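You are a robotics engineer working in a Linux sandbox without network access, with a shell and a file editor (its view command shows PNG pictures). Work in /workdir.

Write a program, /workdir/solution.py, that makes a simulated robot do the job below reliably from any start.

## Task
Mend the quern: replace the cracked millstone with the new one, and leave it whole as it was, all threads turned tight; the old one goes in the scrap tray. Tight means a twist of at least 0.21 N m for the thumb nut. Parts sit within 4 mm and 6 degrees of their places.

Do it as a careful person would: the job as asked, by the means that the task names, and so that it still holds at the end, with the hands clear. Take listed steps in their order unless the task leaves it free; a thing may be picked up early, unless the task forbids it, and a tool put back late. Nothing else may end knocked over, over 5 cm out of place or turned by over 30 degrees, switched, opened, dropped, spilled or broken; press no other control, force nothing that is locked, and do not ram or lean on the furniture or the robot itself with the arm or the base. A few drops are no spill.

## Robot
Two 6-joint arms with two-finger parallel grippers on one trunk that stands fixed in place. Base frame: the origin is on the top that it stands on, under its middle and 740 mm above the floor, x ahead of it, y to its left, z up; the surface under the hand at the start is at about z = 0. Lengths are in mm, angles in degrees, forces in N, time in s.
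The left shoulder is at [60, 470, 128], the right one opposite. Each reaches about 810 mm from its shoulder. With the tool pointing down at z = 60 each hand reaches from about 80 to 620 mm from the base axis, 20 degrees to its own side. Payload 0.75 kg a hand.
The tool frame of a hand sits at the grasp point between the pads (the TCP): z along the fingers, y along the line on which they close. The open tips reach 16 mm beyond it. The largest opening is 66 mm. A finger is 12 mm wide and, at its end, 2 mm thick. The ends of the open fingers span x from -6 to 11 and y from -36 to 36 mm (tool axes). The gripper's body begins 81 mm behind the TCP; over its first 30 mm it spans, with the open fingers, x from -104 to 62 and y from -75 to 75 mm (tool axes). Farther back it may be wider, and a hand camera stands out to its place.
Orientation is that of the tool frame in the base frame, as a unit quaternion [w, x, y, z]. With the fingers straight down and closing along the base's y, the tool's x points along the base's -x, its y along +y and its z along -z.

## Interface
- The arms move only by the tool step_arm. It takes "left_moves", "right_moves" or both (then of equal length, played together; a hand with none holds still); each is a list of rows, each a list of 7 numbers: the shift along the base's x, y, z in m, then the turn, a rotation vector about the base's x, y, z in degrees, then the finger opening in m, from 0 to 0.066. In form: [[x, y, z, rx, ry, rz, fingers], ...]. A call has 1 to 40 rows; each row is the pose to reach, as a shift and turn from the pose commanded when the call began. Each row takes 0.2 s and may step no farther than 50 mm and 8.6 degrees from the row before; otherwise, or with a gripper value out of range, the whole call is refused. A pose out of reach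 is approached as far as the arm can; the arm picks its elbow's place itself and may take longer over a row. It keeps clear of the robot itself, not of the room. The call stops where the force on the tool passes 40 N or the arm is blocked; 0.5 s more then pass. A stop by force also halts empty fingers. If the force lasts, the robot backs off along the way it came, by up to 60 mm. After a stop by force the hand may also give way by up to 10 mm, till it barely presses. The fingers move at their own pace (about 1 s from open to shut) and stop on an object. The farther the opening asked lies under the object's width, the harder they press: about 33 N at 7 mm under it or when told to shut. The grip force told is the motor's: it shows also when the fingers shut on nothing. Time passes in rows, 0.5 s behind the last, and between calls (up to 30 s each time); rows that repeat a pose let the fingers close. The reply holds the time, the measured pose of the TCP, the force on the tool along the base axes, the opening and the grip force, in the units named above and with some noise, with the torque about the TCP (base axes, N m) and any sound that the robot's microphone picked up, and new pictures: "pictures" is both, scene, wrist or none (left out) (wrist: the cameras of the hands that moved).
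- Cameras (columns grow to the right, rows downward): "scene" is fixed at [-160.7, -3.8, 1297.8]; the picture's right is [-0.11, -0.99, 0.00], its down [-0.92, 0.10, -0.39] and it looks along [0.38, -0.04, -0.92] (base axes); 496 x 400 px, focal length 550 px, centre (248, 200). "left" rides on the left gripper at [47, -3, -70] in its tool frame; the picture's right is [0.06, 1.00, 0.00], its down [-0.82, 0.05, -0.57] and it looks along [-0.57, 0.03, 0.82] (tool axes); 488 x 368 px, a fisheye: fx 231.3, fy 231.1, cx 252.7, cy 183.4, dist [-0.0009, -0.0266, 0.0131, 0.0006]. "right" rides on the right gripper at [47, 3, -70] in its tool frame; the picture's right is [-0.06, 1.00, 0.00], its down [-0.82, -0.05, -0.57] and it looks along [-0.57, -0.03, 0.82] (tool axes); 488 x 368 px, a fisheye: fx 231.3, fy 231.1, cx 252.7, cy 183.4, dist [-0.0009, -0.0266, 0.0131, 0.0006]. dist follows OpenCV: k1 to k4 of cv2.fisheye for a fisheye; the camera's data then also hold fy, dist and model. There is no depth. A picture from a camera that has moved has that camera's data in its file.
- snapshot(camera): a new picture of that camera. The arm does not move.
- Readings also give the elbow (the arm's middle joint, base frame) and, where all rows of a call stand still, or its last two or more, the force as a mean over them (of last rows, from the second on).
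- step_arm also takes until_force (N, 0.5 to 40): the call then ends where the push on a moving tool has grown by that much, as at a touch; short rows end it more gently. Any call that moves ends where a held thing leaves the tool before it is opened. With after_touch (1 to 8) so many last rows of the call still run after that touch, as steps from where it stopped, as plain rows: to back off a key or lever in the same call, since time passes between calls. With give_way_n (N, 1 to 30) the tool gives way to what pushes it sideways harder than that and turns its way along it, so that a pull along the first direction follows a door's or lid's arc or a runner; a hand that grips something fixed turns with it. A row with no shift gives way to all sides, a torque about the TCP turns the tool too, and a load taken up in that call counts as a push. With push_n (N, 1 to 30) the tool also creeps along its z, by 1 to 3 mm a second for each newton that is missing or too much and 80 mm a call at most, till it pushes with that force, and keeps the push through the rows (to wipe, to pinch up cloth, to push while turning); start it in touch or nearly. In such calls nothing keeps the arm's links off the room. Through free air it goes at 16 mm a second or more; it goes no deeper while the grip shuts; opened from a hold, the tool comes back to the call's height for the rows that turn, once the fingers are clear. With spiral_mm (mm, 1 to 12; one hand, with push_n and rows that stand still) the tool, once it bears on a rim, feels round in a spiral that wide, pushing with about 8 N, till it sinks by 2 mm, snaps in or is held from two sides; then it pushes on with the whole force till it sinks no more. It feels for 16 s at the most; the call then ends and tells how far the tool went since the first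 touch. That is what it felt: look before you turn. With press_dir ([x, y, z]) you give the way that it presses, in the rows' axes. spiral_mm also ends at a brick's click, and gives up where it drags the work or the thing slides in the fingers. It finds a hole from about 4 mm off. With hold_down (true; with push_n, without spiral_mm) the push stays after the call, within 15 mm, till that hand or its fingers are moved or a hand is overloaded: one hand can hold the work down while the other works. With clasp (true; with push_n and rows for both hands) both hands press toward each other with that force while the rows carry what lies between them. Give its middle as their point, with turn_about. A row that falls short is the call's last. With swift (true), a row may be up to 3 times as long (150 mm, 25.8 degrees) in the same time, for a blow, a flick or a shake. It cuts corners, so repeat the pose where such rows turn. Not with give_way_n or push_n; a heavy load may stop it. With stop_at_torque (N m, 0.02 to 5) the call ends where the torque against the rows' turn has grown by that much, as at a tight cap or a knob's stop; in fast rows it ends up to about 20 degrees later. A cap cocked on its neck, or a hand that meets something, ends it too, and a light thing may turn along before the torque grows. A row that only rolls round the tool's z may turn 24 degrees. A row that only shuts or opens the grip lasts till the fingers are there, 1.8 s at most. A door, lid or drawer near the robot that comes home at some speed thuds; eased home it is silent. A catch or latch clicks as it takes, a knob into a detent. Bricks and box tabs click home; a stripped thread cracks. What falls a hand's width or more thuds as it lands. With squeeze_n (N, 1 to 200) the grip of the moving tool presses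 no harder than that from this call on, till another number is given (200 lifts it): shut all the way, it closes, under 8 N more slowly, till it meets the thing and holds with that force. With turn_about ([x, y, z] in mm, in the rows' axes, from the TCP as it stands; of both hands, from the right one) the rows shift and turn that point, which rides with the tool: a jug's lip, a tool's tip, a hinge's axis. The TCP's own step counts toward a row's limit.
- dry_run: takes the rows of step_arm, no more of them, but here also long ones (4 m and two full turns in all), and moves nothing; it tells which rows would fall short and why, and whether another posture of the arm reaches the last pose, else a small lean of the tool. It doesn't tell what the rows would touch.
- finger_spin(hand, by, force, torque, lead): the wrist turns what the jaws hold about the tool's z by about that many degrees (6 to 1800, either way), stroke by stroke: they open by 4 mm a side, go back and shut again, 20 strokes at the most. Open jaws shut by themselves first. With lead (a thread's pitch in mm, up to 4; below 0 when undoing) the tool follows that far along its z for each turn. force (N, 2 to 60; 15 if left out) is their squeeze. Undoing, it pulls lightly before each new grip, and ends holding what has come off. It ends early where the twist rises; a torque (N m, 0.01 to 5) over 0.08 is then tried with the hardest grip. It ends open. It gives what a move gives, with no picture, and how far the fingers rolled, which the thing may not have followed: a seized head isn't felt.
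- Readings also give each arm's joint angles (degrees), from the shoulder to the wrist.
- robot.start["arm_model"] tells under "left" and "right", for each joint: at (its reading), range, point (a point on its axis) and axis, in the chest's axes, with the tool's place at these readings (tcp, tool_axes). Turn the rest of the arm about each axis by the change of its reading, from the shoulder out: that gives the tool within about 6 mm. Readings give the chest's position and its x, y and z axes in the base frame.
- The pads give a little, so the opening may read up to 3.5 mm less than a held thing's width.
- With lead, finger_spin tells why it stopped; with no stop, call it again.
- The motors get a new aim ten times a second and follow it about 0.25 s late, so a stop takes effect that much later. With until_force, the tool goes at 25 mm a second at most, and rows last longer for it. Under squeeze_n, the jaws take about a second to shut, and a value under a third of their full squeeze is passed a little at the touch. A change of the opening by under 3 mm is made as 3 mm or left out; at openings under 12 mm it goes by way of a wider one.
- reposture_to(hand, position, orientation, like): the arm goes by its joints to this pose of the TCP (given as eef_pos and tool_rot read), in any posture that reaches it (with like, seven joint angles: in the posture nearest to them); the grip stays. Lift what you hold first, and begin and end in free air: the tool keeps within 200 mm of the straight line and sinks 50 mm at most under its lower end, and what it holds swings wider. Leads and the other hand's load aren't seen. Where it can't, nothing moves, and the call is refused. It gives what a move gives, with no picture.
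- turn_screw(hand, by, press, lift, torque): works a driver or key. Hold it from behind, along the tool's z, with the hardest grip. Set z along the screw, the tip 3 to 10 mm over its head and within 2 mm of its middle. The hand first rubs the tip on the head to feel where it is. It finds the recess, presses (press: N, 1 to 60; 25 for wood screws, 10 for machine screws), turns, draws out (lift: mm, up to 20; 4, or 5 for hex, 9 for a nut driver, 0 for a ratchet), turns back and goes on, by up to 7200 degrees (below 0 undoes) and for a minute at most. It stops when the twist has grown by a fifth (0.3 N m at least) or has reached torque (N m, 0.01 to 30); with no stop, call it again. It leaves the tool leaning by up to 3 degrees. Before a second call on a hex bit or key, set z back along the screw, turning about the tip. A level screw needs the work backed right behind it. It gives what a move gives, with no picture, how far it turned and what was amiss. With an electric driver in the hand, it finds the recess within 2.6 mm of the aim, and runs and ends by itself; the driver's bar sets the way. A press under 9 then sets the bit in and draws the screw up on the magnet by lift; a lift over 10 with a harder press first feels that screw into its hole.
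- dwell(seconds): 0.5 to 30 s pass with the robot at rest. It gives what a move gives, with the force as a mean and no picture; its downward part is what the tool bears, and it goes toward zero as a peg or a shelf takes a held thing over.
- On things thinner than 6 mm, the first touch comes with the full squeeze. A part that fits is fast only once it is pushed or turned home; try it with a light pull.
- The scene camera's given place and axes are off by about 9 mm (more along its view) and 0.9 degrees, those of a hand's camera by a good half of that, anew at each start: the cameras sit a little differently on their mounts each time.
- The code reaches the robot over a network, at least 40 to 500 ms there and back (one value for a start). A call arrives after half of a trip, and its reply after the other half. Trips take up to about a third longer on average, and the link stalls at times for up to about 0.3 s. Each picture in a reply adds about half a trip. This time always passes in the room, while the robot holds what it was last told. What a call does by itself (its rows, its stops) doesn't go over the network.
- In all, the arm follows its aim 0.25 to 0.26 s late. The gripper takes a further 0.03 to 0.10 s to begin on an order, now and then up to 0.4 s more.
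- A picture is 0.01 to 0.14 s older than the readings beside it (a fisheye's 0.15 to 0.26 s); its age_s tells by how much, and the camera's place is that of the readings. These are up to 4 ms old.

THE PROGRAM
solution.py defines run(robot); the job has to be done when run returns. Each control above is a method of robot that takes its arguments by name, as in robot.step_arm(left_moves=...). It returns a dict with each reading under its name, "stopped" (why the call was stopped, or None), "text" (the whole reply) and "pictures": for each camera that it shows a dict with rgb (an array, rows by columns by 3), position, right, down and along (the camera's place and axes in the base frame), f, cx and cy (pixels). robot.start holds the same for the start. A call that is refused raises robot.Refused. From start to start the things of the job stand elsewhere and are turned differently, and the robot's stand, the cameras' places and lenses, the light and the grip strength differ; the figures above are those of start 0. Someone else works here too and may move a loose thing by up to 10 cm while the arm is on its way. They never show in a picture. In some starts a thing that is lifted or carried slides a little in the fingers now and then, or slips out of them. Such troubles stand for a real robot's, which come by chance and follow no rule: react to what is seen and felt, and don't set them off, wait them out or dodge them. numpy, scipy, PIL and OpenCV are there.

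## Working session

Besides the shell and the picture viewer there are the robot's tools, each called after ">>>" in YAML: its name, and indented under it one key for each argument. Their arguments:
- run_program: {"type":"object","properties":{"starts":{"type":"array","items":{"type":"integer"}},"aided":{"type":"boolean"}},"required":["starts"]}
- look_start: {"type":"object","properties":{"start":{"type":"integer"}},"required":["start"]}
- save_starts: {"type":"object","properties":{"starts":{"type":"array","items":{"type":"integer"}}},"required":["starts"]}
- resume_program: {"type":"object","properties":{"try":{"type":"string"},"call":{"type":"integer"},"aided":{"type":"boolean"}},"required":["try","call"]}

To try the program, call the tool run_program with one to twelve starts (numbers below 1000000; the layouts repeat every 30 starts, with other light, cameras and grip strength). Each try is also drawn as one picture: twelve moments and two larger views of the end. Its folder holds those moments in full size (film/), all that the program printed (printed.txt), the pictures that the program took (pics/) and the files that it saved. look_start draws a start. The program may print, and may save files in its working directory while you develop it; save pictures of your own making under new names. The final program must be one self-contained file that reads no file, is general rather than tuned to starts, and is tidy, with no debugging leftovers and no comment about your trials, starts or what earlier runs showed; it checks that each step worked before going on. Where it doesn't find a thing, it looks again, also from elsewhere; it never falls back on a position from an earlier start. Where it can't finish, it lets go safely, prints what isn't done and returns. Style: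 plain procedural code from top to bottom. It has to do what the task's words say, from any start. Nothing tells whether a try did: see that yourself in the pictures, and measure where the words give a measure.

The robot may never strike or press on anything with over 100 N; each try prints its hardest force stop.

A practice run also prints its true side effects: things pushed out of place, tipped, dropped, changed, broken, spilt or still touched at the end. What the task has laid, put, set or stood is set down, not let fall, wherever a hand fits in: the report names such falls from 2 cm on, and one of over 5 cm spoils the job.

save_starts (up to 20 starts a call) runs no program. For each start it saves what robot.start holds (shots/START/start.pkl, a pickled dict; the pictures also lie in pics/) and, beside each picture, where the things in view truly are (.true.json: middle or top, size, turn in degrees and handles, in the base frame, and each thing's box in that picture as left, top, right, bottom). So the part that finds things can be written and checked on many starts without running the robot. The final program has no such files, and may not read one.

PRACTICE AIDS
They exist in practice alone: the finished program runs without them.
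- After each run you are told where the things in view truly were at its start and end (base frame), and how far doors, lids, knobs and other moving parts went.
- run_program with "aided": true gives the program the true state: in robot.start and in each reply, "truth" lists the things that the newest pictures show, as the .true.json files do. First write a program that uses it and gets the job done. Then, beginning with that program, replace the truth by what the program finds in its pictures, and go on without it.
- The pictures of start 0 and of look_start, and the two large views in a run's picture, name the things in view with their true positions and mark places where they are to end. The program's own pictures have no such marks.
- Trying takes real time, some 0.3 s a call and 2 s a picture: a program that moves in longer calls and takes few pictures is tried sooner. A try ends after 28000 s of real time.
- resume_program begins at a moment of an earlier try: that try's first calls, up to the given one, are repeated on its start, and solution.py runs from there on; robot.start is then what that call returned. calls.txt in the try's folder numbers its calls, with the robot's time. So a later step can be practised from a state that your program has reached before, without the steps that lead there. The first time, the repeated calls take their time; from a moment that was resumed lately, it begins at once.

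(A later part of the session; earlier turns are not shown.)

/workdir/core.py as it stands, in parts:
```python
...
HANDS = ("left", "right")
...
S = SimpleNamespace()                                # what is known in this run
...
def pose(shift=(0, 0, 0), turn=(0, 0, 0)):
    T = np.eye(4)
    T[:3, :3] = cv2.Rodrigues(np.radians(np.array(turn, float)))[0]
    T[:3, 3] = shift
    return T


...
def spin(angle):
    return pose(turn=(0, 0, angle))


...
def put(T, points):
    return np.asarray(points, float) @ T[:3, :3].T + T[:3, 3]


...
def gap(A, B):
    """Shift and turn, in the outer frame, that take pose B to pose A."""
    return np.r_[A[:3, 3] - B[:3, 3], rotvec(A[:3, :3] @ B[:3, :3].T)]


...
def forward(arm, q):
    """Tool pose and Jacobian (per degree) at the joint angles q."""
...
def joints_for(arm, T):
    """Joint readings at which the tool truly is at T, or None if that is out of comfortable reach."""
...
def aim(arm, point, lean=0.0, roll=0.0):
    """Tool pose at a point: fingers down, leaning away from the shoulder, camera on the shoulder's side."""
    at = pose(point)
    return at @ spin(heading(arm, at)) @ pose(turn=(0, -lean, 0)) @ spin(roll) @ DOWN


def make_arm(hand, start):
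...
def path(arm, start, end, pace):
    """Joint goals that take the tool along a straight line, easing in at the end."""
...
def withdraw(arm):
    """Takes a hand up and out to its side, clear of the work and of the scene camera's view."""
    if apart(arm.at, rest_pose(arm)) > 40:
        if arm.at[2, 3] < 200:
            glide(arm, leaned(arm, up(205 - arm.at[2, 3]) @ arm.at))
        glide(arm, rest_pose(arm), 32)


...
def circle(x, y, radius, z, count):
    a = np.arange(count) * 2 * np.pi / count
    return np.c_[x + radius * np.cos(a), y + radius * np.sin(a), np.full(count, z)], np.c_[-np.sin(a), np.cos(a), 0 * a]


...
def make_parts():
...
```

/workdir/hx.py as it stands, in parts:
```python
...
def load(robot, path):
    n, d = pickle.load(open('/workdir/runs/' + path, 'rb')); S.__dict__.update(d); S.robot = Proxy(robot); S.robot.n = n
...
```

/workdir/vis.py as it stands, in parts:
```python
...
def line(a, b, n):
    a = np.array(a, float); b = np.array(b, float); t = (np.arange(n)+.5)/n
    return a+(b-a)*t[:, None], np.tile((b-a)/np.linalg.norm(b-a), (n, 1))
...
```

```bash
cd /workdir; for r in 021_start35 021_start10 021_start11 021_start18 021_start4 021_start14; do echo == $r; awk '/stroke from/{c++} c>=5 && c<=7 && !/truth quern|quern seen/' runs/$r/log.txt | awk '/CHECKPOINT/{exit} {print}' | cut -c1-190 | head -24; done
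```

```text
== 021_start35
    stroke from 5.114004579506087
    truth thumb nut [353.0, -44.0, 137.0] yaw 77.0 tilt 0
145 step_arm t=246.9 squeeze_n=200 r rows=2 at=[357.3 -46.3 144.5] tilt=[-0.1  0.3] j7=-160.3 F=[1.2, 2.3, 2.1] T=[-0.02, 0.09, 0.0] w=43.9/0.0
146 step_arm t=249.3  r rows=9 at=[357.7 -46.7 144. ] tilt=[-0.3  0.3] j7=-0.9 F=[-0.5, -0.3, -0.2] T=[-0.03, -0.05, 0.0] w=43.9/0.1
147 step_arm t=251.9  r rows=9 at=[357.4 -47.8 142.9] tilt=[-0.5  0.6] j7=159.8 F=[-2.3, -3.2, -0.7] T=[0.01, 0.06, 0.0] w=43.9/0.1
148 step_arm t=253.1  r rows=3 at=[358.1 -47.4 143.5] tilt=[-0.3  0.4] j7=160.4 F=[-0.2, -0.6, -2.2] T=[0.08, -0.02, 0.02] w=43.9/0.0
149 step_arm t=254.1  r rows=2 at=[358.  -46.9 145.6] tilt=[0.  0.1] j7=160.2 F=[1.9, 4.4, -0.6] T=[-0.08, 0.02, -0.01] w=43.9/0.0
150 step_arm t=255.1  r rows=2 at=[357.2 -46.5 147. ] tilt=[-0.   0.2] j7=160.1 F=[0.7, 1.3, -2.6] T=[0.1, -0.05, -0.02] w=43.9/0.1
151 dwell t=256.2 seconds=0.5
152 snapshot t=None camera=right
    thumb nut seen 0.89 [357.7 -46.2 129.2] yaw -74.5 tilt 0.0 change [ 0.  -0.4  1.3  0.   0.  -0. ]
153 step_arm t=257.9 squeeze_n=20 r rows=2 at=[357.6 -46.7 148.2] tilt=[-0.1  0. ] j7=159.8 F=[0.9, 2.6, -1.6] T=[0.01, 0.08, 0.0] w=29.0/18.5
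154 step_arm t=260.1  r rows=8 at=[358.2 -45.3 148.9] tilt=[ 0.5 -0.4] j7=0.2 F=[6.6, 7.9, 0.4] T=[-0.06, 0.18, -0.07] w=29.0/17.8
155 step_arm t=262.3  r rows=8 at=[357.  -46.4 149.7] tilt=[ 0.2 -0.5] j7=-159.8 F=[0.4, -2.0, -0.5] T=[0.17, 0.05, -0.04] w=29.0/18.0
    stroke from 6.389795486741207
    truth thumb nut [353.0, -44.0, 138.0] yaw 35.0 tilt 0
156 step_arm t=263.8  r rows=4 at=[356.1 -47.4 153.6] tilt=[-0.1 -0.1] j7=-160.5 F=[-2.8, -4.1, -13.6] T=[0.12, -0.12, 0.03] w=29.0/17.8
157 step_arm t=264.9  r rows=3 at=[355.9 -47.6 157.7] tilt=[-0.9  0.6] j7=-160.5 F=[-4.8, -6.2, -13.5] T=[0.09, -0.04, 0.03] w=29.0/18.2
158 step_arm t=266.6  r rows=5 at=[356.6 -45.2 175.8] tilt=[ 0.4 -0.6] j7=-160.5 F=[2.0, 4.7, 1.4] T=[-0.1, 0.05, 0.01] w=0.0/23.4 STOPPED stopped in row 3 (right hand): the held thing left 
159 step_arm t=268.2 squeeze_n=200 r rows=2 at=[356.7 -45.3 175.7] tilt=[ 0.6 -0.7] j7=-160.5 F=[0.4, -0.4, -0.3] T=[0.06, -0.03, -0.04] w=52.1/0.1
160 step_arm t=269.4  r rows=3 at=[355.9 -46.6 196.3] tilt=[-0.3 -0.1] j7=-160.5 F=[-4.0, -6.7, -2.4] T=[0.08, -0.07, -0.01] w=52.1/0.0
161 dwell t=270.5 seconds=0.5
162 snapshot t=None camera=right
    thumb nut seen 0.92 [357.7 -46.1 131.2] yaw -114.1 tilt 0.0 change [-0.  -0.  -0.1  0.  -0.  -0. ]
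== 021_start10
    stroke from 5.1419785208065605
    truth thumb nut [295.0, 81.0, 137.0] yaw 35.0 tilt 0
136 step_arm t=238.8 squeeze_n=200 l rows=2 at=[294.9  81.7 148.5] tilt=[-0.1 -0.1] j7=160.3 F=[0.3, -0.1, 0.9] T=[0.13, 0.02, 0.0] w=44.1/0.1
137 step_arm t=241.3  l rows=9 at=[293.6  80.6 147.7] tilt=[-0.1 -0.2] j7=0.5 F=[1.3, -2.3, 1.2] T=[0.04, 0.01, 0.04] w=44.1/0.0
138 step_arm t=243.8  l rows=9 at=[294.6  79.7 148.4] tilt=[-0.2 -0.3] j7=-159.6 F=[0.3, -0.9, 1.6] T=[0.0, -0.01, 0.0] w=44.1/0.1
139 step_arm t=244.8  l rows=2 at=[293.1  80.4 148.3] tilt=[-0.1  0. ] j7=-159.8 F=[1.5, -1.7, 0.2] T=[-0.1, -0.09, 0.02] w=44.1/0.0
140 step_arm t=245.8  l rows=2 at=[292.7  82.5 147. ] tilt=[0.4 0.3] j7=-159.9 F=[1.2, -3.6, 0.3] T=[-0.07, -0.09, -0.07] w=44.1/0.1
141 step_arm t=246.8  l rows=2 at=[293.1  83.8 147.5] tilt=[0.5 0.4] j7=-159.7 F=[1.9, -2.6, -1.4] T=[-0.03, -0.03, -0.03] w=44.1/0.1
142 step_arm t=247.8  l rows=2 at=[293.3  83.  147.4] tilt=[0.4 0.3] j7=-160.2 F=[1.2, -3.1, -0.6] T=[0.15, 0.05, 0.0] w=44.1/0.1
143 dwell t=248.9 seconds=0.5
144 snapshot t=None camera=left
    thumb nut seen 0.83 [294.6  81.8 129.4] yaw -106.3 tilt 0.0 change [-0.2  0.2  1.4 -0.  -0.  -0. ]
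145 step_arm t=250.6 squeeze_n=20 l rows=2 at=[293.3  82.8 147.9] tilt=[0.1 0.3] j7=-160.1 F=[2.5, -3.2, -0.8] T=[0.09, 0.05, -0.01] w=28.5/18.8
146 step_arm t=253.0  l rows=9 at=[295.4  79.7 148.7] tilt=[-0.6 -0.6] j7=-0.8 F=[4.7, -7.2, 0.5] T=[0.03, -0.27, -0.04] w=28.5/18.8
147 step_arm t=255.4  l rows=9 at=[294.   83.6 149.4] tilt=[0.2 0. ] j7=159.4 F=[-0.2, -0.7, 1.3] T=[-0.02, -0.29, -0.04] w=28.5/19.0
    stroke from 6.561574507423032
    truth thumb nut [295.0, 81.0, 138.0] yaw -5.0 tilt 0
148 step_arm t=256.8  l rows=4 at=[291.9  87.  149.7] tilt=[1.2 0.7] j7=159.9 F=[-2.7, 4.7, -15.6] T=[-0.12, -0.07, 0.05] w=28.5/18.8
149 step_arm t=257.8  l rows=2 at=[292.5  85.5 149.8] tilt=[0.9 0.4] j7=159.7 F=[-2.5, 3.5, -9.4] T=[0.21, 0.13, 0.04] w=28.5/18.3
150 step_arm t=259.0 squeeze_n=200 l rows=2 at=[294.4  82.4 156.8] tilt=[-0.6 -0.5] j7=159.5 F=[-0.1, -0.9, -1.3] T=[0.13, 0.08, -0.01] w=44.5/0.0
151 step_arm t=261.1  l rows=8 at=[295.9  80.4 160.7] tilt=[-1.1 -0.8] j7=0.1 F=[2.1, -2.6, 1.1] T=[0.08, 0.13, -0.02] w=44.5/0.1
152 step_arm t=263.3  l rows=8 at=[295.4  80.9 161. ] tilt=[-1.  -0.8] j7=-159.9 F=[1.1, -2.8, -0.8] T=[0.09, -0.01, 0.01] w=44.5/0.0
153 step_arm t=264.7  l rows=4 at=[295.   81.1 156.2] tilt=[-0.8 -0.5] j7=-160.3 F=[0.5, -0.3, 1.2] T=[-0.02, 0.05, -0.01] w=44.5/0.1
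154 step_arm t=265.9  l rows=3 at=[294.3  82.2 149.7] tilt=[-0.1 -0.1] j7=-160.3 F=[-0.3, 0.2, 0.8] T=[0.03, 0.04, 0.02] w=44.5/0.2
== 021_start11
    stroke from 4.75713714176463
    truth thumb nut [286.0, -24.0, 137.0] yaw 66.0 tilt 0
139 step_arm t=239.8 squeeze_n=200 r rows=2 at=[283.7 -26.8 147.1] tilt=[-0.1 -0. ] j7=-160.1 F=[-1.5, -2.8, -0.6] T=[0.11, -0.03, -0.01] w=44.0/0.0
140 step_arm t=242.2  r rows=9 at=[285.  -26.4 146.5] tilt=[ 0.1 -0.2] j7=-0.4 F=[1.3, 2.1, 1.3] T=[-0.09, 0.06, -0.01] w=44.0/0.0
141 step_arm t=244.6  r rows=9 at=[284.8 -26.9 146.4] tilt=[-0.  -0.2] j7=159.8 F=[1.5, 2.6, 1.0] T=[-0.07, 0.03, 0.02] w=44.0/0.0
142 dwell t=245.7 seconds=0.5
143 snapshot t=None camera=right
    thumb nut seen 0.86 [284.7 -25.9 128.7] yaw -84.0 tilt 0.0 change [-0.4 -0.1  1.4  0.  -0.  -0. ]
144 step_arm t=246.9  r rows=2 at=[284.7 -27.5 146.4] tilt=[-0.2 -0. ] j7=159.5 F=[-2.2, -3.8, -2.4] T=[0.1, -0.02, -0.03] w=44.0/0.0
145 step_arm t=247.9  r rows=2 at=[283.9 -26.7 149.4] tilt=[0.  0.1] j7=159.8 F=[-2.5, -3.6, -1.9] T=[0.08, -0.03, 0.01] w=44.0/0.0
146 dwell t=248.9 seconds=0.5
147 snapshot t=None camera=right
    thumb nut seen 0.88 [284.7 -26.  128.9] yaw -84.0 tilt 0.0 change [-0.3 -0.1  0.1  0.  -0.  -0. ]
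148 step_arm t=250.9 squeeze_n=20 r rows=2 at=[284.6 -26.6 150.5] tilt=[0.2 0. ] j7=159.7 F=[-0.8, -1.8, 0.3] T=[0.02, 0.03, -0.01] w=28.6/18.4
149 step_arm t=253.2  r rows=8 at=[285.2 -24.7 150.9] tilt=[ 0.7 -0.1] j7=0.2 F=[1.5, 2.9, 0.2] T=[0.05, 0.14, -0.02] w=28.6/18.4
150 step_arm t=255.5  r rows=8 at=[284.1 -26.2 151.5] tilt=[0.3 0.1] j7=-159.8 F=[-0.9, -2.0, 0.1] T=[0.1, 0.04, -0.02] w=28.6/18.0
    stroke from 6.196247772811631
    truth thumb nut [286.0, -24.0, 138.0] yaw 27.0 tilt 0
151 step_arm t=256.7 squeeze_n=200 r rows=2 at=[284.1 -26.1 151.5] tilt=[0.3 0.3] j7=-160.3 F=[0.7, 0.8, 0.4] T=[-0.07, 0.06, -0.01] w=44.5/0.1
152 step_arm t=259.1  r rows=9 at=[284.4 -26.1 151.6] tilt=[0.4 0.1] j7=-0.5 F=[-1.2, -0.6, 0.1] T=[-0.02, -0.01, -0.01] w=44.5/0.1
153 step_arm t=261.5  r rows=9 at=[284.9 -25.9 151.3] tilt=[ 0.4 -0.1] j7=159.6 F=[1.5, 2.0, 0.6] T=[-0.07, 0.04, 0.01] w=44.5/0.1
154 step_arm t=262.5  r rows=2 at=[284.9 -25.9 149.8] tilt=[0.2 0. ] j7=159.8 F=[-0.7, -1.9, -0.8] T=[0.01, 0.0, -0.01] w=44.5/0.0
155 step_arm t=263.5  r rows=2 at=[284.4 -26.6 148.2] tilt=[-0.1  0.3] j7=159.6 F=[-0.3, 0.4, 0.5] T=[0.08, -0.03, 0.0] w=44.5/0.1
156 dwell t=264.6 seconds=0.5
== 021_start18
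    stroke from 4.659623874920456
    truth thumb nut [300.0, 80.0, 137.0] yaw 44.0 tilt 0
141 step_arm t=252.9 squeeze_n=200 l rows=2 at=[298.9  77.8 150.2] tilt=[-0.6 -0.6] j7=159.8 F=[2.8, -3.3, 0.5] T=[0.09, 0.06, -0.04] w=44.1/0.1
142 step_arm t=255.2  l rows=8 at=[297.7  77.  150.5] tilt=[-0.8 -0.5] j7=0.2 F=[2.4, -3.8, 1.1] T=[0.11, -0.01, -0.02] w=44.1/0.2
143 step_arm t=257.5  l rows=8 at=[296.8  78.  151. ] tilt=[-0.5 -0.2] j7=-159.8 F=[0.6, -1.2, 0.0] T=[0.08, -0.01, -0.02] w=44.1/0.0
144 step_arm t=258.6  l rows=2 at=[296.9  77.3 148.2] tilt=[-0.3 -0.3] j7=-159.3 F=[-1.3, 2.0, 0.0] T=[0.02, -0.01, 0.0] w=44.1/0.2
145 dwell t=259.8 seconds=0.5
146 snapshot t=None camera=left
    thumb nut seen 0.89 [297.5  77.7 128.3] yaw -103.0 tilt 0.0 change [ 0.2  0.8  1.2 -0.   0.   0. ]
147 step_arm t=261.7 squeeze_n=20 l rows=2 at=[297.6  77.7 147.6] tilt=[-0.2 -0.2] j7=-159.4 F=[-1.8, 3.0, 0.3] T=[-0.08, -0.11, 0.02] w=28.9/18.3
148 step_arm t=264.0  l rows=8 at=[299.   76.3 148. ] tilt=[-0.5 -0.5] j7=0.2 F=[1.9, -1.6, 1.5] T=[-0.08, -0.14, -0.05] w=28.5/17.8
149 step_arm t=266.3  l rows=8 at=[297.9  78.3 148.5] tilt=[ 0.1 -0.3] j7=159.7 F=[-1.9, 2.3, 7.4] T=[0.05, -0.06, -0.02] w=28.5/17.3
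    stroke from 5.906933702012395
    truth thumb nut [300.0, 80.0, 138.0] yaw 0.0 tilt 0
150 step_arm t=267.6 squeeze_n=200 l rows=2 at=[297.8  78.  146.9] tilt=[ 0.2 -0.2] j7=160.2 F=[-1.3, 2.9, -0.5] T=[0.04, 0.01, 0.0] w=44.5/0.0
151 step_arm t=270.1  l rows=9 at=[297.7  76.4 146.5] tilt=[-0.2 -0.2] j7=0.3 F=[0.6, 0.3, -0.3] T=[-0.07, -0.02, -0.03] w=44.5/0.1
152 step_arm t=272.5  l rows=9 at=[297.4  76.3 146.3] tilt=[-0.1 -0.1] j7=-159.8 F=[1.0, -0.8, 0.4] T=[0.07, 0.02, -0.03] w=44.5/0.1
153 step_arm t=273.6  l rows=2 at=[296.9  77.2 148.1] tilt=[-0.2  0.1] j7=-160.0 F=[2.6, -3.9, -0.2] T=[-0.1, -0.03, -0.02] w=44.5/0.2
154 step_arm t=274.7  l rows=2 at=[297.   77.4 148.2] tilt=[-0.1 -0.1] j7=-159.8 F=[1.2, -3.8, -1.0] T=[-0.1, -0.02, -0.01] w=44.5/0.0
155 dwell t=275.9 seconds=0.5
156 snapshot t=None camera=left
    thumb nut seen 0.94 [297.7  77.5 129.9] yaw -102.9 tilt 0.0 change [ 0.1  0.6  1.4 -0.   0.   0. ]
157 step_arm t=278.0 squeeze_n=20 l rows=2 at=[296.2  78.6 148.7] tilt=[ 0.2 -0.1] j7=-159.7 F=[0.5, -0.9, -2.0] T=[-0.12, 0.03, -0.05] w=29.2/18.1
158 step_arm t=280.4  l rows=8 at=[302.6  79.4 149.4] tilt=[-0.4 -0.7] j7=-0.1 F=[6.3, -5.8, -1.0] T=[-0.1, 0.01, -0.05] w=28.9/18.0
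== 021_start4
    stroke from 5.165367432423835
    truth thumb nut [360.0, 51.0, 137.0] yaw 71.0 tilt 0
144 step_arm t=255.2 squeeze_n=200 l rows=2 at=[360.9  49.3 147.8] tilt=[-0.5 -0.3] j7=159.7 F=[2.0, -3.4, 1.1] T=[0.1, 0.05, 0.0] w=44.1/0.0
145 step_arm t=257.5  l rows=8 at=[359.7  49.4 146.8] tilt=[-0.6 -0.1] j7=0.3 F=[-1.2, 1.0, -1.8] T=[-0.1, -0.07, 0.0] w=44.1/0.1
146 step_arm t=259.8  l rows=8 at=[359.9  49.3 146.4] tilt=[-0.5 -0.1] j7=-159.3 F=[1.0, -1.7, 0.5] T=[0.05, -0.03, -0.01] w=44.1/0.0
147 step_arm t=260.8  l rows=2 at=[359.5  50.3 146.7] tilt=[-0.1  0. ] j7=-159.6 F=[-2.8, 2.5, -1.8] T=[-0.13, -0.02, 0.06] w=44.1/0.0
148 step_arm t=261.9  l rows=2 at=[358.1  50.4 148.6] tilt=[0.1 0.1] j7=-158.9 F=[-2.8, 4.9, -1.8] T=[-0.1, -0.07, -0.01] w=44.1/0.1
149 step_arm t=262.9  l rows=2 at=[358.5  50.2 149.8] tilt=[ 0.1 -0.1] j7=-158.9 F=[-2.0, 4.1, -1.3] T=[0.02, -0.04, 0.02] w=44.1/0.1
150 step_arm t=264.0  l rows=2 at=[360.5  48.9 148.4] tilt=[-0.4 -0.5] j7=-159.0 F=[0.2, -1.0, 3.1] T=[0.12, 0.04, -0.01] w=44.1/0.1
151 step_arm t=265.0  l rows=2 at=[358.9  50.4 146.5] tilt=[-0.1  0.2] j7=-159.6 F=[-3.4, 3.6, -1.5] T=[-0.07, -0.14, 0.02] w=44.1/0.0
152 dwell t=266.2 seconds=0.5
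153 snapshot t=None camera=left
    thumb nut seen 0.98 [360.   50.  129.3] yaw -84.3 tilt 0.0 change [-0.2  0.1  1.3 -0.  -0.  -0. ]
154 step_arm t=267.5  l rows=2 at=[358.5  50.9 147.1] tilt=[0.2 0.4] j7=-159.5 F=[-3.9, 5.4, -2.4] T=[-0.08, -0.06, 0.0] w=44.1/0.1
155 step_arm t=268.7  l rows=2 at=[359.6  50.5 150.7] tilt=[0.1 0.1] j7=-159.1 F=[0.8, -1.1, -1.5] T=[0.02, 0.0, -0.02] w=44.1/0.1
156 step_arm t=269.7  l rows=2 at=[360.   49.8 151. ] tilt=[-0.1  0. ] j7=-159.4 F=[3.7, -6.6, 1.9] T=[0.08, 0.09, 0.02] w=44.1/0.0
157 step_arm t=270.8  l rows=2 at=[360.   50.  148.8] tilt=[-0.2 -0.3] j7=-159.3 F=[5.1, -6.7, 0.8] T=[0.09, 0.12, -0.02] w=44.1/0.0
158 dwell t=271.9 seconds=0.5
159 snapshot t=None camera=left
    thumb nut seen 1.00 [360.1  49.8 129.2] yaw -84.2 tilt 0.0 change [-0.2 -0.   0.  -0.  -0.  -0. ]
160 step_arm t=273.8 squeeze_n=20 l rows=2 at=[358.4  50.7 150.2] tilt=[-0.1 -0.1] j7=-158.9 F=[-1.0, 1.3, -0.9] T=[-0.06, -0.08, 0.0] w=28.5/18.3
161 step_arm t=276.1  l rows=8 at=[361.7  48.8 151.5] tilt=[-0.8 -0.9] j7=0.5 F=[2.7, -3.8, -1.4] T=[-0.21, -0.15, -0.05] w=28.5/18.4
162 step_arm t=278.4  l rows=8 at=[359.1  52.7 151.8] tilt=[ 0.3 -0.2] j7=159.7 F=[-0.3, -0.6, 2.7] T=[0.11, -0.08, -0.01] w=28.5/18.5
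    stroke from 6.524082014216106
== 021_start14
    stroke from 5.191550476596632
    truth thumb nut [333.0, 90.0, 137.0] yaw 75.0 tilt 0
131 step_arm t=236.1 squeeze_n=200 l rows=2 at=[330.3  92.  149.1] tilt=[-0.1 -0.4] j7=160.4 F=[-0.7, 0.0, -0.8] T=[0.09, 0.07, -0.01] w=44.3/0.0
132 step_arm t=238.5  l rows=9 at=[330.   91.5 149.1] tilt=[-0.4 -0.4] j7=0.5 F=[1.0, -2.9, 1.3] T=[0.11, 0.03, 0.02] w=44.3/0.0
133 step_arm t=241.0  l rows=9 at=[329.5  91.5 149.2] tilt=[-0.3 -0.2] j7=-159.8 F=[0.6, -1.5, 0.5] T=[0.08, 0.09, -0.02] w=44.3/0.1
134 step_arm t=242.1  l rows=2 at=[329.2  91.5 145.4] tilt=[0.2 0. ] j7=-160.2 F=[-1.2, 1.7, -0.7] T=[-0.1, -0.06, 0.03] w=44.3/0.0
135 step_arm t=243.3  l rows=2 at=[329.7  93.6 145.6] tilt=[0.6 0.1] j7=-160.1 F=[0.9, -1.8, -1.1] T=[0.0, -0.03, -0.02] w=44.3/0.1
136 step_arm t=244.4  l rows=2 at=[329.9  92.4 148.1] tilt=[-0.2  0.2] j7=-159.8 F=[2.1, -3.5, -0.2] T=[0.13, 0.04, 0.03] w=44.3/0.1
137 dwell t=245.5 seconds=0.5
138 snapshot t=None camera=left
    thumb nut seen 0.88 [330.7  92.4 129.4] yaw -74.6 tilt 0.0 change [-0.4 -0.3  1.3  0.  -0.  -0. ]
139 step_arm t=247.4 squeeze_n=20 l rows=2 at=[330.   92.8 148.9] tilt=[-0.2  0.2] j7=-159.9 F=[1.2, -2.8, 0.4] T=[0.19, 0.08, 0.02] w=29.1/18.3
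140 step_arm t=250.2  l rows=8 at=[331.8  91.2 149.9] tilt=[-0.8 -0.3] j7=-0.2 F=[5.2, -7.2, -0.8] T=[0.09, -0.17, -0.03] w=28.5/19.5
141 step_arm t=252.4  l rows=8 at=[331.2  92.7 150.3] tilt=[-0.5 -0.1] j7=159.6 F=[2.3, -2.0, 0.3] T=[-0.04, -0.11, -0.01] w=28.5/19.1
    stroke from 6.44324271534677
    truth thumb nut [333.0, 90.0, 138.0] yaw 29.0 tilt 0
142 step_arm t=253.8  l rows=4 at=[327.2  95.9 154.3] tilt=[0.7 0.8] j7=160.1 F=[-4.0, 6.1, -14.8] T=[-0.05, -0.1, 0.02] w=28.8/20.0
143 step_arm t=255.3  l rows=3 at=[330.   92.7 169.4] tilt=[-0.4  0.1] j7=160.1 F=[0.9, -1.3, -1.1] T=[-0.04, -0.11, 0.01] w=5.9/0.0 STOPPED stopped in row 3 (left hand): the held thing left
144 step_arm t=256.9 squeeze_n=200 l rows=2 at=[330.   92.9 169.6] tilt=[-0.4  0.1] j7=160.1 F=[0.8, -1.3, 0.0] T=[0.1, 0.02, 0.0] w=52.1/0.1
145 step_arm t=258.2  l rows=3 at=[329.7  93.3 194.1] tilt=[-0.2  0.2] j7=160.1 F=[0.3, 2.3, -1.9] T=[-0.09, -0.07, -0.03] w=52.1/0.0
146 dwell t=259.3 seconds=0.5
147 snapshot t=None camera=left
    thumb nut seen 0.91 [327.   95.9 131. ] yaw -117.1 tilt 0.0 change [-0.3 -0.  -0.3  0.  -0.   0. ]
148 step_arm t=264.3  l rows=20 at=[327.5  94.1 194.8] tilt=[-1.3 -3.6] j7=43.7 F=[3.3, -4.5, 1.3] T=[0.12, 0.09, -0.01] w=52.1/0.0
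```

```bash
cd /workdir; cat solution.py; export OMP_NUM_THREADS=1; python3 -c "
import pickle
d=pickle.load(open('runs/026_start4/dry.pkl','rb'))
print(type(d),len(d))
for e in list(d)[:3]: print(e)
for e in list(d)[-2:]: print(e)
" | cut -c1-1500; python3 -c "
import pickle,numpy as np
s=pickle.load(open('shots/0/start.pkl','rb'))
m=s['arm_model']['left']
for k,v in m.items(): print(k,v)
"
```

```text
import sys; sys.path.insert(0, '/workdir')
from hx import *
import re
def run(robot):
    S.robot = robot; S.arms = {h: make_arm(h, robot.start) for h in HANDS}; make_parts()
    for a in S.arms.values(): withdraw(a)
    a = S.arms['left']; o = forward(a, a.command)[0]
    def rows(Ts): return [[*map(float, gap(T, o) / [1000, 1000, 1000, 1, 1, 1]), 0.052] for T in Ts]
    r = robot.dry_run(left_moves=rows([aim(a, (163, 142, 138), 0, k) for k in (0, 45, 90, 135, 160)])); print({k: v for k, v in r.items() if k != 'text'}.keys(), r['text'])
    out = []
    for p in [(163,142,138),(163,142,55),(163,142,220),(117,173,55),(117,173,138),(130,130,138),(200,100,138),(160,60,138),(200,0,138),(240,0,138),(120,230,138),(163,200,138), (213,339,138), (213,339,55)]:
        s = ''
        for k in range(-160, 161, 20):
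            T = aim(a, p, 0, k)
            t = robot.dry_run(left_moves=rows([aim(a, (260, 300, 220), 0, k / 2), aim(a, (260, 300, 220), 0, k), T]))['text']
            s += '#' if 'body' in t else '?' if 'short' in t and 'by' in t else '.'
            out.append((p, k, T, t))
        print(p, s)
    pickle.dump(out, open('dry.pkl', 'wb'))
<class 'list'> 238
((163, 142, 138), -160, array([[  0.60784106,  -0.79405872,   0.        , 163.        ],
       [ -0.79405872,  -0.60784106,   0.        , 142.        ],
       [  0.        ,   0.        ,  -1.        , 138.        ],
       [  0.        ,   0.        ,   0.        ,   1.        ]]), 'left hand would fall short: row 2, 3 (row 2: joint 6 at its end (1 is at the shoulder); short by 1.0 mm and 25.0 degrees; another posture of the arm reaches the last pose)')
((163, 142, 138), -140, array([[  0.84276783,  -0.53827723,   0.        , 163.        ],
       [ -0.53827723,  -0.84276783,   0.        , 142.        ],
       [  0.        ,   0.        ,  -1.        , 138.        ],
       [  0.        ,   0.        ,   0.        ,   1.        ]]), 'left hand would fall short: row 3 (row 3: joint 6 at its end (1 is at the shoulder); short by 27.0 mm and 43.0 degrees; another posture of the arm reaches the last pose)')
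((163, 142, 138), -120, array([[  0.97604437,  -0.21757157,   0.        , 163.        ],
       [ -0.21757157,  -0.97604437,   0.        , 142.        ],
       [  0.        ,   0.        ,  -1.        , 138.        ],
       [  0.        ,   0.        ,   0.        ,   1.        ]]), 'left hand would fall short: row 3 (row 3: joint 6 at its end (1 is at the shoulder); short by 39.0 mm and 60.0 degrees; another posture of the arm reaches the last pose)')
((213, 339, 55), 140, array([[ 1.63834920e-01, -9.86487769e-01,  0.00000000e+00,
         2.13000000e+02],
       [-9.86487769e-01, -1.63834920e-01,  0.00000000e+00,
         3.39000000e+02],
       [ 0.00000000e+00,  0.00000000e+00, -1.00000000e+00,
         5.50000000e+01],
       [ 0.00000000e+00,  0.00000000e+00,  0.00000000e+00,
         1.00000000e+00]]), 'every row is in reach')
((213, 339, 55), 160, array([[  0.49135315,  -0.87096043,   0.        , 213.        ],
       [ -0.87096043,  -0.49135315,   0.        , 339.        ],
       [  0.        ,   0.        ,  -1.        ,  55.        ],
       [  0.        ,   0.        ,   0.        ,   1.        ]]), 'every row is in reach')
at [50.64, 10.1, 0.0, 69.67, 0.06, 101.17, 50.34]
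range [[-175.0, 175.0], [-104.0, 70.0], [0.0, 0.0], [2.0, 178.0], [-175.0, 175.0], [-105.0, 126.0], [-175.0, 175.0]]
point [[60.0, 470.0, -48.0], [60.0, 470.0, 0.0], [60.0, 470.0, 0.0], [130.6, 384.0, 284.9], [255.4, 231.8, 320.4], [317.8, 155.7, 338.2], [316.6, 157.0, 233.5]]
axis [[0.0, 0.0, -1.0], [0.7732, 0.6342, 0.0], [0.0, 0.0, 0.0], [0.7732, 0.6342, 0.0], [-0.6241, 0.7609, -0.1775], [0.7733, 0.634, -0.0011], [0.0113, -0.0121, 0.9999]]
slides [False, False, False, False, False, False, False]
tcp [315.6, 158.1, 138.5]
tool_axes [[-0.9999, 0.0046, 0.0106], [0.0047, 0.9999, 0.012], [-0.0105, 0.0121, -0.9999]]
```

View /workdir/start0/pics/000_scene.png

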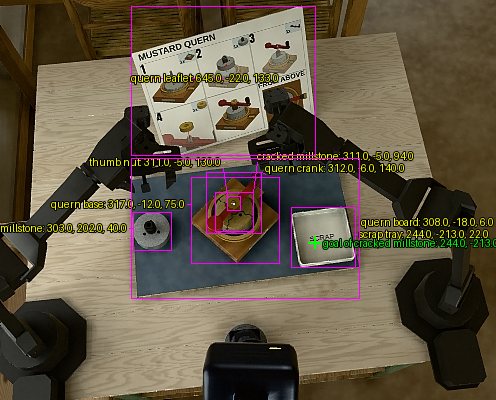

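```bash
cd /workdir; cat > solution.py <<'E'
import sys; sys.path.insert(0, '/workdir')
from hx import *
import re
def run(robot):
    S.robot = robot; S.arms = {h: make_arm(h, robot.start) for h in HANDS}; make_parts()
    for a in S.arms.values(): withdraw(a)
    rng = np.random.default_rng(0); out = []
    for a, n in ((S.arms['left'], 900), (S.arms['right'], 400)):
        o = forward(a, a.command)[0]; side = np.sign(a.points[0][1])
        def rows(Ts): return [[*map(float, gap(T, o) / [1000, 1000, 1000, 1, 1, 1]), 0.052] for T in Ts]
        while n:
            p = (rng.uniform(60, 230), side * rng.uniform(-60, 280), rng.uniform(30, 260))
            lean = rng.choice([0, 0, rng.uniform(0, 35)]); k = rng.uniform(-90, 90); sw = rng.uniform(-60, 60)
            T = pose(p) @ spin(sw) @ pose(-np.array(p)) @ aim(a, p, lean, k)
            q = joints_for(a, T)
            if q is None or abs(q[5]) > 120: continue
            n -= 1
            Ts = [forward(a, a.command + f * (q - a.command))[0] for f in (0.25, 0.5, 0.75, 1)]
            t = robot.dry_run(**{a.name + '_moves': rows(Ts)})['text']
            out.append((a.name, q, Ts[-1], t))
    pickle.dump((out, S.arms), open('dry.pkl', 'wb'))
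E
```

```text
(no output)
```

>>> run_program:
  starts: [14]
  aided: true

```text
start 14: the program ran to its end; ended at 183 s after 1303 calls; force stops 0; side effects: none; picture: runs/027_start14/film.png
truly, at the start (base frame, mm): quern base middle [335.0, 81.0, 75.0], turned -75.0 degrees; millstone middle [117.0, 173.0, 36.0], turned 174.0 degrees; quern crank middle [333.0, 88.0, 140.0], turned -75.0 degrees; thumb nut middle [333.0, 90.0, 130.0], turned -75.0 degrees; cracked millstone middle [333.0, 90.0, 94.0], turned -75.0 degrees; scrap top [272.0, -154.0, 15.0], turned -82.0 degrees; scrap tray middle [272.0, -154.0, 22.0], turned -82.0 degrees; quern board middle [314.0, 47.0, 6.0], turned -82.0 degrees; quern leaflet middle [654.0, 0.0, 133.0], turned -90.0 degrees
truly, at the end (base frame, mm): quern base middle [335.0, 81.0, 75.0], turned -75.0 degrees; millstone middle [117.0, 173.0, 36.0], turned 174.0 degrees; quern crank middle [333.0, 88.0, 140.0], turned -75.0 degrees; thumb nut middle [333.0, 90.0, 130.0], turned -75.0 degrees; cracked millstone middle [333.0, 90.0, 94.0], turned -75.0 degrees; scrap top [272.0, -154.0, 15.0], turned -82.0 degrees; scrap tray middle [272.0, -154.0, 22.0], turned -82.0 degrees
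```

```bash
cd /workdir; export OMP_NUM_THREADS=1; cat > body.py <<'E'
from hx import *
import re, matplotlib; matplotlib.use('Agg'); import matplotlib.pyplot as plt
out,arms=pickle.load(open('runs/027_start14/dry.pkl','rb'))
import collections
print(collections.Counter(re.sub(r'[\d.]+','N',t) for _,_,_,t in out).most_common(12))
fig,ax=plt.subplots(2,3,figsize=(16,11))
for k,d in enumerate((0,100,200)):
    for name,q,T,t in out:
        p=put(T,(0,0,-d)); s=1 if name=='left' else -1
        c='r' if 'body' in t else 'g' if 'every' in t else 'b'
        ax[0,k].plot(p[0],p[1]*s,c+('.' if s>0 else 'x'),ms=4); ax[1,k].plot(p[0],p[2],c+'.',ms=3)
    ax[0,k].set_title(str(d)); ax[0,k].grid()
plt.tight_layout(); plt.savefig('v/a.png',dpi=80)
E
python3 body.py
```

```text
Traceback (most recent call last):
  File "/workdir/body.py", line 2, in <module>
    import re, matplotlib; matplotlib.use('Agg'); import matplotlib.pyplot as plt
    ^^^^^^^^^^^^^^^^^^^^^
ModuleNotFoundError: No module named 'matplotlib'
```

```bash
cd /workdir; export OMP_NUM_THREADS=1; cat > body.py <<'E'
from hx import *
import re
out,arms=pickle.load(open('runs/027_start14/dry.pkl','rb'))
import collections
for x in collections.Counter(re.sub(r'[\d.]+','N',t) for _,_,_,t in out).most_common(8): print(x)
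ims=[]
for k,d in enumerate((0,100,200)):
    im=np.full((800,450,3),255,np.uint8)
    for g in range(-100,400,50):
        cv2.line(im,(int(g*1.5)+50,0),(int(g*1.5)+50,800),(220,220,220),1); cv2.line(im,(0,int(g*1.5)+200),(450,int(g*1.5)+200),(220,220,220),1)
        cv2.putText(im,str(g),(int(g*1.5)+50,12),0,0.4,(0,0,0),1); cv2.putText(im,str(g),(0,int(g*1.5)+200),0,0.4,(0,0,0),1)
    for name,q,T,t in out:
        p=put(T,(0,0,-d)); s=1 if name=='left' else -1
        c=(0,0,255) if 'body' in t else (0,160,0) if 'every' in t else (255,0,0)
        cv2.circle(im,(int(p[0]*1.5)+50,int(p[1]*s*1.5)+200),2,c,-1)
    ims.append(im)
cv2.imwrite('v/a.png',np.hstack(ims))
E
python3 body.py
```

```text
('every row is in reach', 679)
("left hand would fall short: row N (row N: the arm would meet the robot's body; short by N mm and N degrees; no clear posture reaches the last pose from here; it does with the tool turned by [-N, N, N] degrees about the base axes)", 218)
("right hand would fall short: row N (row N: the arm would meet the robot's body; short by N mm and N degrees; no clear posture reaches the last pose from here; it does with the tool turned by [-N, N, N] degrees about the base axes)", 127)
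("left hand would fall short: row N (row N: the arm would meet the robot's body; short by N mm and N degrees; no clear posture reaches the last pose from here; it does with the tool turned by [-N, N, -N] degrees about the base axes)", 102)
("left hand would fall short: row N (row N: the arm would meet the robot's body; short by N mm and N degrees; no clear posture reaches the last pose from here; it does with the tool turned by [N, N, N] degrees about the base axes)", 49)
("right hand would fall short: row N (row N: the arm would meet the robot's body; short by N mm and N degrees; no clear posture reaches the last pose from here; it does with the tool turned by [N, N, N] degrees about the base axes)", 47)
("left hand would fall short: row N (row N: the arm would meet the robot's body; short by N mm and N degrees; no clear posture reaches the last pose from here)", 27)
("left hand would fall short: row N (row N: the arm would meet the robot's body; short by N mm and N degrees; no clear posture reaches the last pose from here; it does with the tool turned by [N, N, -N] degrees about the base axes)", 22)
```

View /workdir/v/a.png

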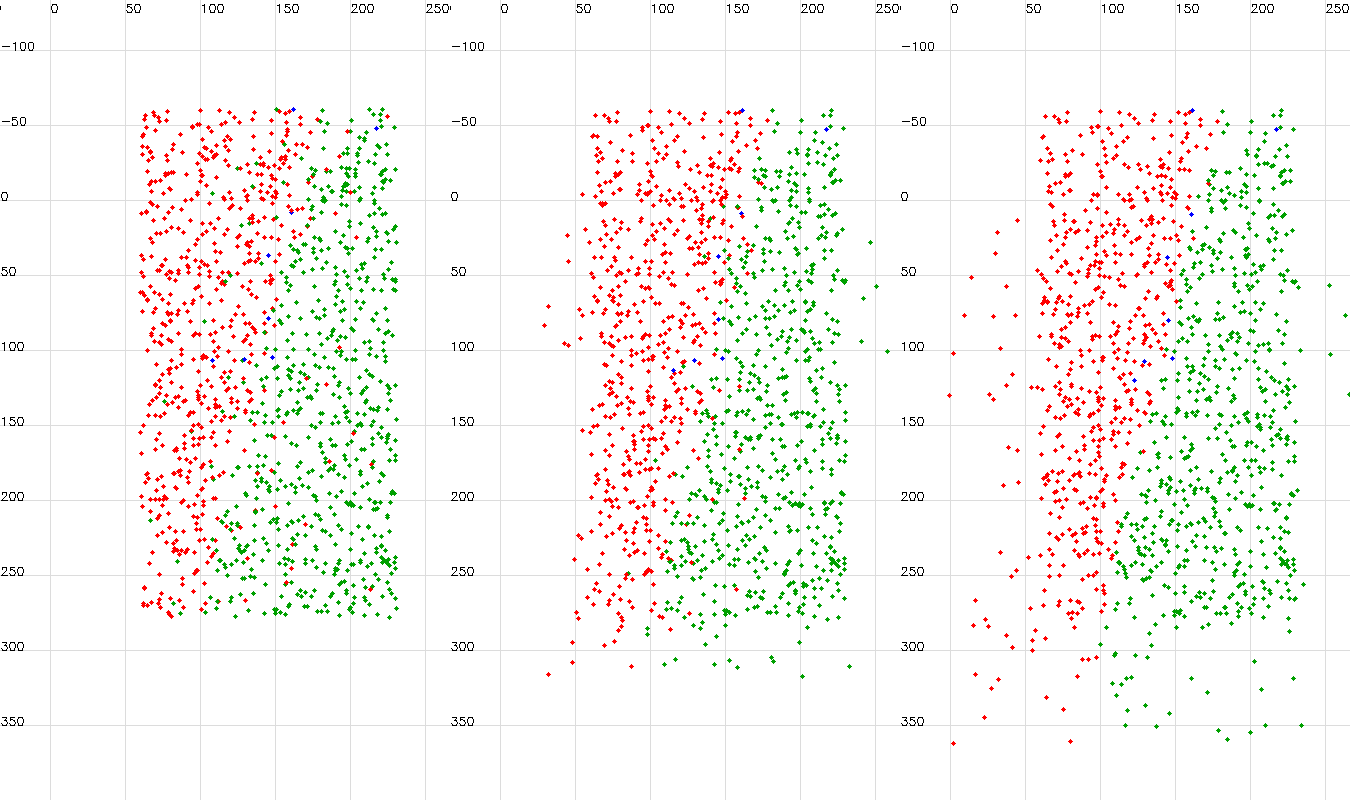

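```bash
cd /workdir; export OMP_NUM_THREADS=1; python3 - <<'E'
from hx import *
out,arms=pickle.load(open('runs/027_start14/dry.pkl','rb'))
for h in HANDS:
    b=np.array([q for n,q,T,t in out if n==h and 'body' in t]); g=np.array([q for n,q,T,t in out if n==h and 'every' in t])
    print(h,np.sort(b[:,0])[:8],np.sort(g[:,0])[-8:]); print(b[np.argsort(b[:,0])[:5]]); print(g[np.argsort(-g[:,0])[:5]])
    print(arms[h].axes[0], arms[h].limits[0])
print([(q,t) for n,q,T,t in out if 'body' not in t and 'every' not in t][:4])
E
grep -h "robot's body" runs/02[0-5]*/log.txt runs/018*/log.txt | cut -c1-200 | head
```

```text
left [76.9 77.  77.1 77.2 77.3 77.3 77.5 77.6] [77.2 77.2 77.4 77.4 77.4 77.5 77.5 77.9]
[[ 76.9  30.9  74.5   0.   74.2  98.6]
 [ 77.   26.3  89.7   0.   63.8  87.7]
 [ 77.1  -1.1 122.4   0.   58.4 103.5]
 [ 77.2 -30.2 146.6  -8.7  51.   70.7]
 [ 77.3  10.5  82.8   0.   86.5  73.8]]
[[ 77.9 -10.8 132.1  -6.3  47.2 -53.7]
 [ 77.5  -7.5 132.8   0.   54.5  10.8]
 [ 77.5  -4.3 119.1  18.4  32.9 -71.9]
 [ 77.4 -16.  118.3   0.   77.4  28. ]
 [ 77.4  -2.8 125.2  -0.   57.4  -7.9]]
[ 0.  0. -1.] [-175.  175.]
right [77.2 77.8 77.9 78.1 78.2 78.2 78.2 78.2] [77.1 77.1 77.2 77.3 77.4 77.7 77.8 77.9]
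[[ 77.2  39.9  44.    0.   95.9  80.6]
 [ 77.8 -17.9 144.6   0.1  53.   74.6]
 [ 77.9  11.8  77.9   0.9  87.7 -41.1]
 [ 78.1  28.9  78.6   0.   72.3  15.6]
 [ 78.2  12.7  77.4  -0.   89.6 -59.4]]
[[ 77.9 -15.2 125.6  -0.   69.3 -37.4]
 [ 77.8 -10.6 116.5   0.   73.8  13.2]
 [ 77.7 -11.9 137.4  -0.   54.2 -53.2]
 [ 77.4  26.8  71.5  -1.1  66.8 -62.8]
 [ 77.3  22.3  53.8   3.7  94.8 -15.3]]
[0. 0. 1.] [-175.  175.]
[(array([  77.7,   22.9,   69. ,   -0. ,   87.8, -110.6]), 'left hand would fall short: row 4 (row 4: joint 6 at its end (1 is at the shoulder); short by 35.0 mm and 71.0 degrees; no clear posture reaches the last pose from here; it does with the tool turned by [-15.0, 2.0, 0.0] degrees about the base axes)'), (array([  79.1,    2. ,   84.1,   -0. ,   93.6, -118.1]), 'left hand would fall short: row 4 (row 4: joint 6 at its end (1 is at the shoulder); short by 24.0 mm and 63.0 degrees; no clear posture reaches the last pose from here; it does with the tool turned by [-14.0, 4.0, 0.0] degrees about the base axes)'), (array([  76.4,    5.6,  101.8,   -0. ,   72.3, -114.3]), 'left hand would fall short: row 4 (row 4: joint 6 at its end (1 is at the shoulder); short by 26.0 mm and 67.0 degrees; another posture of the arm reaches the last pose)'), (array([  77.6,    7.7,   83.6,   -0. ,   88.4, -111.2]), 'left hand would fall short: row 4 (row 4: joint 6 at its end (1 is at the shoulder); short by 30.0 mm and 70.0 degrees; no clear posture reaches the last pose from here; it does with the tool turned by [-15.0, 2.0, 0.0] degrees about the base axes)')]
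58 step_arm t=117.8  r rows=18 at=[239.9  35.  219.4] tilt=[ 17.8 -23. ] j7=82.7 F=[-1.1, -5.0, -2.3] T=[0.12, 0.04, 0.04] w=65.9/0.0 # right hand out of reach, approached as far as the arm can: row 1
59 step_arm t=122.5  r rows=18 at=[234.7  25.3 220.2] tilt=[ 18.7 -22.3] j7=79.7 F=[-0.8, -5.1, -2.2] T=[0.14, -0.01, 0.04] w=65.9/0.1 # right hand out of reach, approached as far as the arm can: row 
333 step_arm t=540.0  r rows=9 at=[181.2 -55.4 134.8] tilt=[-21.8   1.5] j7=-18.8 F=[-1.7, -6.6, -7.7] T=[0.24, -0.01, 0.01] w=25.8/32.5 # right hand out of reach, approached as far as the arm can: ro
334 step_arm t=540.9  r rows=3 at=[181.3 -55.3 134.9] tilt=[-21.8   1.5] j7=-18.8 F=[-1.8, -6.2, -7.1] T=[0.23, -0.03, -0.04] w=25.8/33.3 # right hand out of reach, approached as far as the arm can: r
337 step_arm t=544.4  r rows=4 at=[180.8 -55.6 150.6] tilt=[-22.2   1.7] j7=-19.2 F=[-0.8, -1.0, -7.5] T=[0.23, 0.0, -0.02] w=25.8/32.9 # right hand out of reach, approached as far as the arm can: row
375 step_arm t=598.8  r rows=9 at=[182.5 -41.9 136.9] tilt=[-21.8   2. ] j7=-17.6 F=[-1.9, -7.4, -6.8] T=[0.22, 0.01, 0.03] w=25.9/33.8 # right hand out of reach, approached as far as the arm can: row
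376 step_arm t=599.6  r rows=3 at=[182.8 -41.8 137. ] tilt=[-21.8   2. ] j7=-17.6 F=[-1.7, -7.0, -6.0] T=[0.24, -0.03, -0.01] w=25.9/33.0 # right hand out of reach, approached as far as the arm can: r
379 step_arm t=602.9  r rows=4 at=[183.  -41.7 150. ] tilt=[-22.    2.1] j7=-18.0 F=[-1.4, -3.6, -7.7] T=[0.21, -0.02, 0.03] w=25.9/32.7 # right hand out of reach, approached as far as the arm can: ro
389 step_arm t=620.9  r rows=8 at=[ 150.  -101.8  144. ] tilt=[-19.9   7. ] j7=2.9 F=[2.4, 5.7, -4.3] T=[0.01, -0.06, 0.05] w=25.9/33.1 # right hand out of reach, approached as far as the arm can: row
390 step_arm t=621.8  r rows=5 at=[ 149.  -102.6  139.3] tilt=[-19.9   7.2] j7=2.9 F=[1.3, 5.3, -4.6] T=[-0.02, -0.08, 0.01] w=25.9/32.4 # right hand out of reach, approached as far as the arm can: ro
```

```bash
cd /workdir; export OMP_NUM_THREADS=1; python3 - <<'E'
import json,glob
for k in range(20):
    f=glob.glob(f'shots/{k}/pics/*scene*.true.json')+glob.glob(f'shots/{k}/*scene*.true.json')
    d=json.load(open(f[0])); d=d if isinstance(d,list) else d.get('things',d)
    t={x['name']:x for x in d}
    print(k,[(n[:6],t[n]['centre'],t[n]['yaw'],t[n].get('tilt')) for n in ('millstone','scrap tray','quern board') if n in t])
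E
for r in 021_start4 021_start18; do grep -n "new millstone\|truth millstone\|stone turn" runs/$r/log.txt | head -12 | cut -c1-170; done
```

```text
0 [('millst', [303.0, 202.0, 40.0], 93.0, 0), ('scrap ', [244.0, -213.0, 22.0], -88.0, 0), ('quern ', [308.0, -18.0, 6.0], -88.0, 0)]
1 [('millst', [151.0, 163.0, 40.0], 151.0, 0), ('scrap ', [209.0, -151.0, 22.0], -94.0, 0), ('quern ', [293.0, 36.0, 6.0], -94.0, 0)]
2 [('millst', [319.0, 292.0, 40.0], -125.0, 0), ('scrap ', [251.0, -140.0, 22.0], -94.0, 0), ('quern ', [335.0, 47.0, 6.0], -94.0, 0)]
3 [('millst', [317.0, 202.0, 40.0], 141.0, 0), ('scrap ', [250.0, -147.0, 22.0], -94.0, 0), ('quern ', [334.0, 41.0, 6.0], -94.0, 0)]
4 [('millst', [164.0, 147.0, 39.0], -139.0, 13), ('scrap ', [265.0, -178.0, 22.0], -89.0, 0), ('quern ', [331.0, 16.0, 6.0], -89.0, 0)]
5 [('millst', [177.0, 177.0, 40.0], 9.0, 0), ('scrap ', [268.0, -263.0, 22.0], -88.0, 0), ('quern ', [330.0, -67.0, 6.0], -88.0, 0)]
6 [('millst', [187.0, 289.0, 40.0], -146.0, 0), ('scrap ', [226.0, -149.0, 22.0], -83.0, 0), ('quern ', [272.0, 51.0, 6.0], -83.0, 0)]
7 [('millst', [158.0, 163.0, 40.0], -91.0, 0), ('scrap ', [205.0, -114.0, 22.0], -96.0, 0), ('quern ', [293.0, 71.0, 6.0], -96.0, 0)]
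8 [('millst', [195.0, 199.0, 40.0], -71.0, 0), ('scrap ', [270.0, -141.0, 22.0], -88.0, 0), ('quern ', [334.0, 54.0, 6.0], -88.0, 0)]
9 [('millst', [184.0, 237.0, 40.0], 41.0, 0), ('scrap ', [254.0, -211.0, 22.0], -88.0, 0), ('quern ', [316.0, -16.0, 6.0], -88.0, 0)]
10 [('millst', [275.0, 271.0, 40.0], 146.0, 0), ('scrap ', [263.0, -139.0, 22.0], -79.0, 0), ('quern ', [294.0, 64.0, 6.0], -79.0, 0)]
11 [('millst', [203.0, 223.0, 40.0], 103.0, 0), ('scrap ', [258.0, -212.0, 22.0], -90.0, 0), ('quern ', [329.0, -19.0, 6.0], -90.0, 0)]
12 [('millst', [228.0, 187.0, 40.0], -53.0, 0), ('scrap ', [267.0, -230.0, 22.0], -88.0, 0), ('quern ', [330.0, -34.0, 6.0], -88.0, 0)]
13 [('millst', [185.0, 324.0, 40.0], 13.0, 0), ('scrap ', [222.0, -131.0, 22.0], -91.0, 0), ('quern ', [297.0, 61.0, 6.0], -91.0, 0)]
14 [('millst', [117.0, 173.0, 36.0], 174.0, 10), ('scrap ', [272.0, -154.0, 22.0], -82.0, 0), ('quern ', [314.0, 47.0, 6.0], -82.0, 0)]
15 [('millst', [127.0, 166.0, 38.0], 159.0, 12), ('scrap ', [234.0, -200.0, 22.0], -88.0, 0), ('quern ', [298.0, -5.0, 6.0], -88.0, 0)]
16 [('millst', [254.0, 285.0, 40.0], -81.0, 0), ('scrap ', [269.0, -150.0, 22.0], -87.0, 0), ('quern ', [328.0, 46.0, 6.0], -87.0, 0)]
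17 [('millst', [147.0, 252.0, 40.0], 46.0, 0), ('scrap ', [251.0, -199.0, 22.0], -87.0, 0), ('quern ', [310.0, -2.0, 6.0], -87.0, 0)]
18 [('millst', [213.0, 339.0, 36.0], -118.0, 9), ('scrap ', [276.0, -146.0, 22.0], -85.0, 0), ('quern ', [330.0, 52.0, 6.0], -85.0, 0)]
19 [('millst', [290.0, 180.0, 40.0], -75.0, 0), ('scrap ', [265.0, -263.0, 22.0], -84.0, 0), ('quern ', [314.0, -63.0, 6.0], -84.0, 0)]
74:    new millstone spotted 0.58 [171.5 144.9  11. ] yaw 101.9 tilt 0.0
80:    truth millstone [164.0, 147.0, 39.0] yaw -139.0 tilt 13
259:    truth millstone [164.0, 147.0, 38.0] yaw -139.0 tilt 13
310:    truth millstone [164.0, 147.0, 38.0] yaw -139.0 tilt 13
612:    truth millstone [164.0, 147.0, 38.0] yaw -139.0 tilt 13
625:    new millstone seen 0.45 [163.7 145.6  12.2] yaw 12.2 tilt 2.5 change [ -7.8   0.6   1.2   2.2   1.8 -89.6]
631:    new millstone spotted 0.63 [171.2 144.9  11. ] yaw 102.3 tilt 0.0
637:    new millstone seen 0.53 [169.9 144.6   9.4] yaw 48.5 tilt 3.1 change [ -1.3  -0.3  -1.6   1.6  -2.9 -53.8]
638:    stone turn [(0, np.float64(-1.9)), (120, np.float64(-7.6)), (-120, np.float64(-4.7))]
644:    new millstone seen 0.42 [170.3 145.1  11.9] yaw 74.8 tilt 6.1 change [ 0.3  0.5  2.7 -6.7 -1.9 74.4]
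648:    new millstone seen 0.59 [170.  145.5  10.8] yaw 101.2 tilt 8.1 change [  0.1   0.9   1.6  -8.2  -5.1 100.6]
649:    stone turn [(101, np.float64(23.1)), (-139, np.float64(17.2)), (-20, np.float64(22.0))]
75:    new millstone spotted 0.67 [206.9 338.2  11. ] yaw 3.5 tilt 0.0
81:    truth millstone [213.0, 339.0, 36.0] yaw -118.0 tilt 9
235:    truth millstone [212.0, 340.0, 36.0] yaw -118.0 tilt 9
287:    truth millstone [213.0, 340.0, 36.0] yaw -118.0 tilt 9
```

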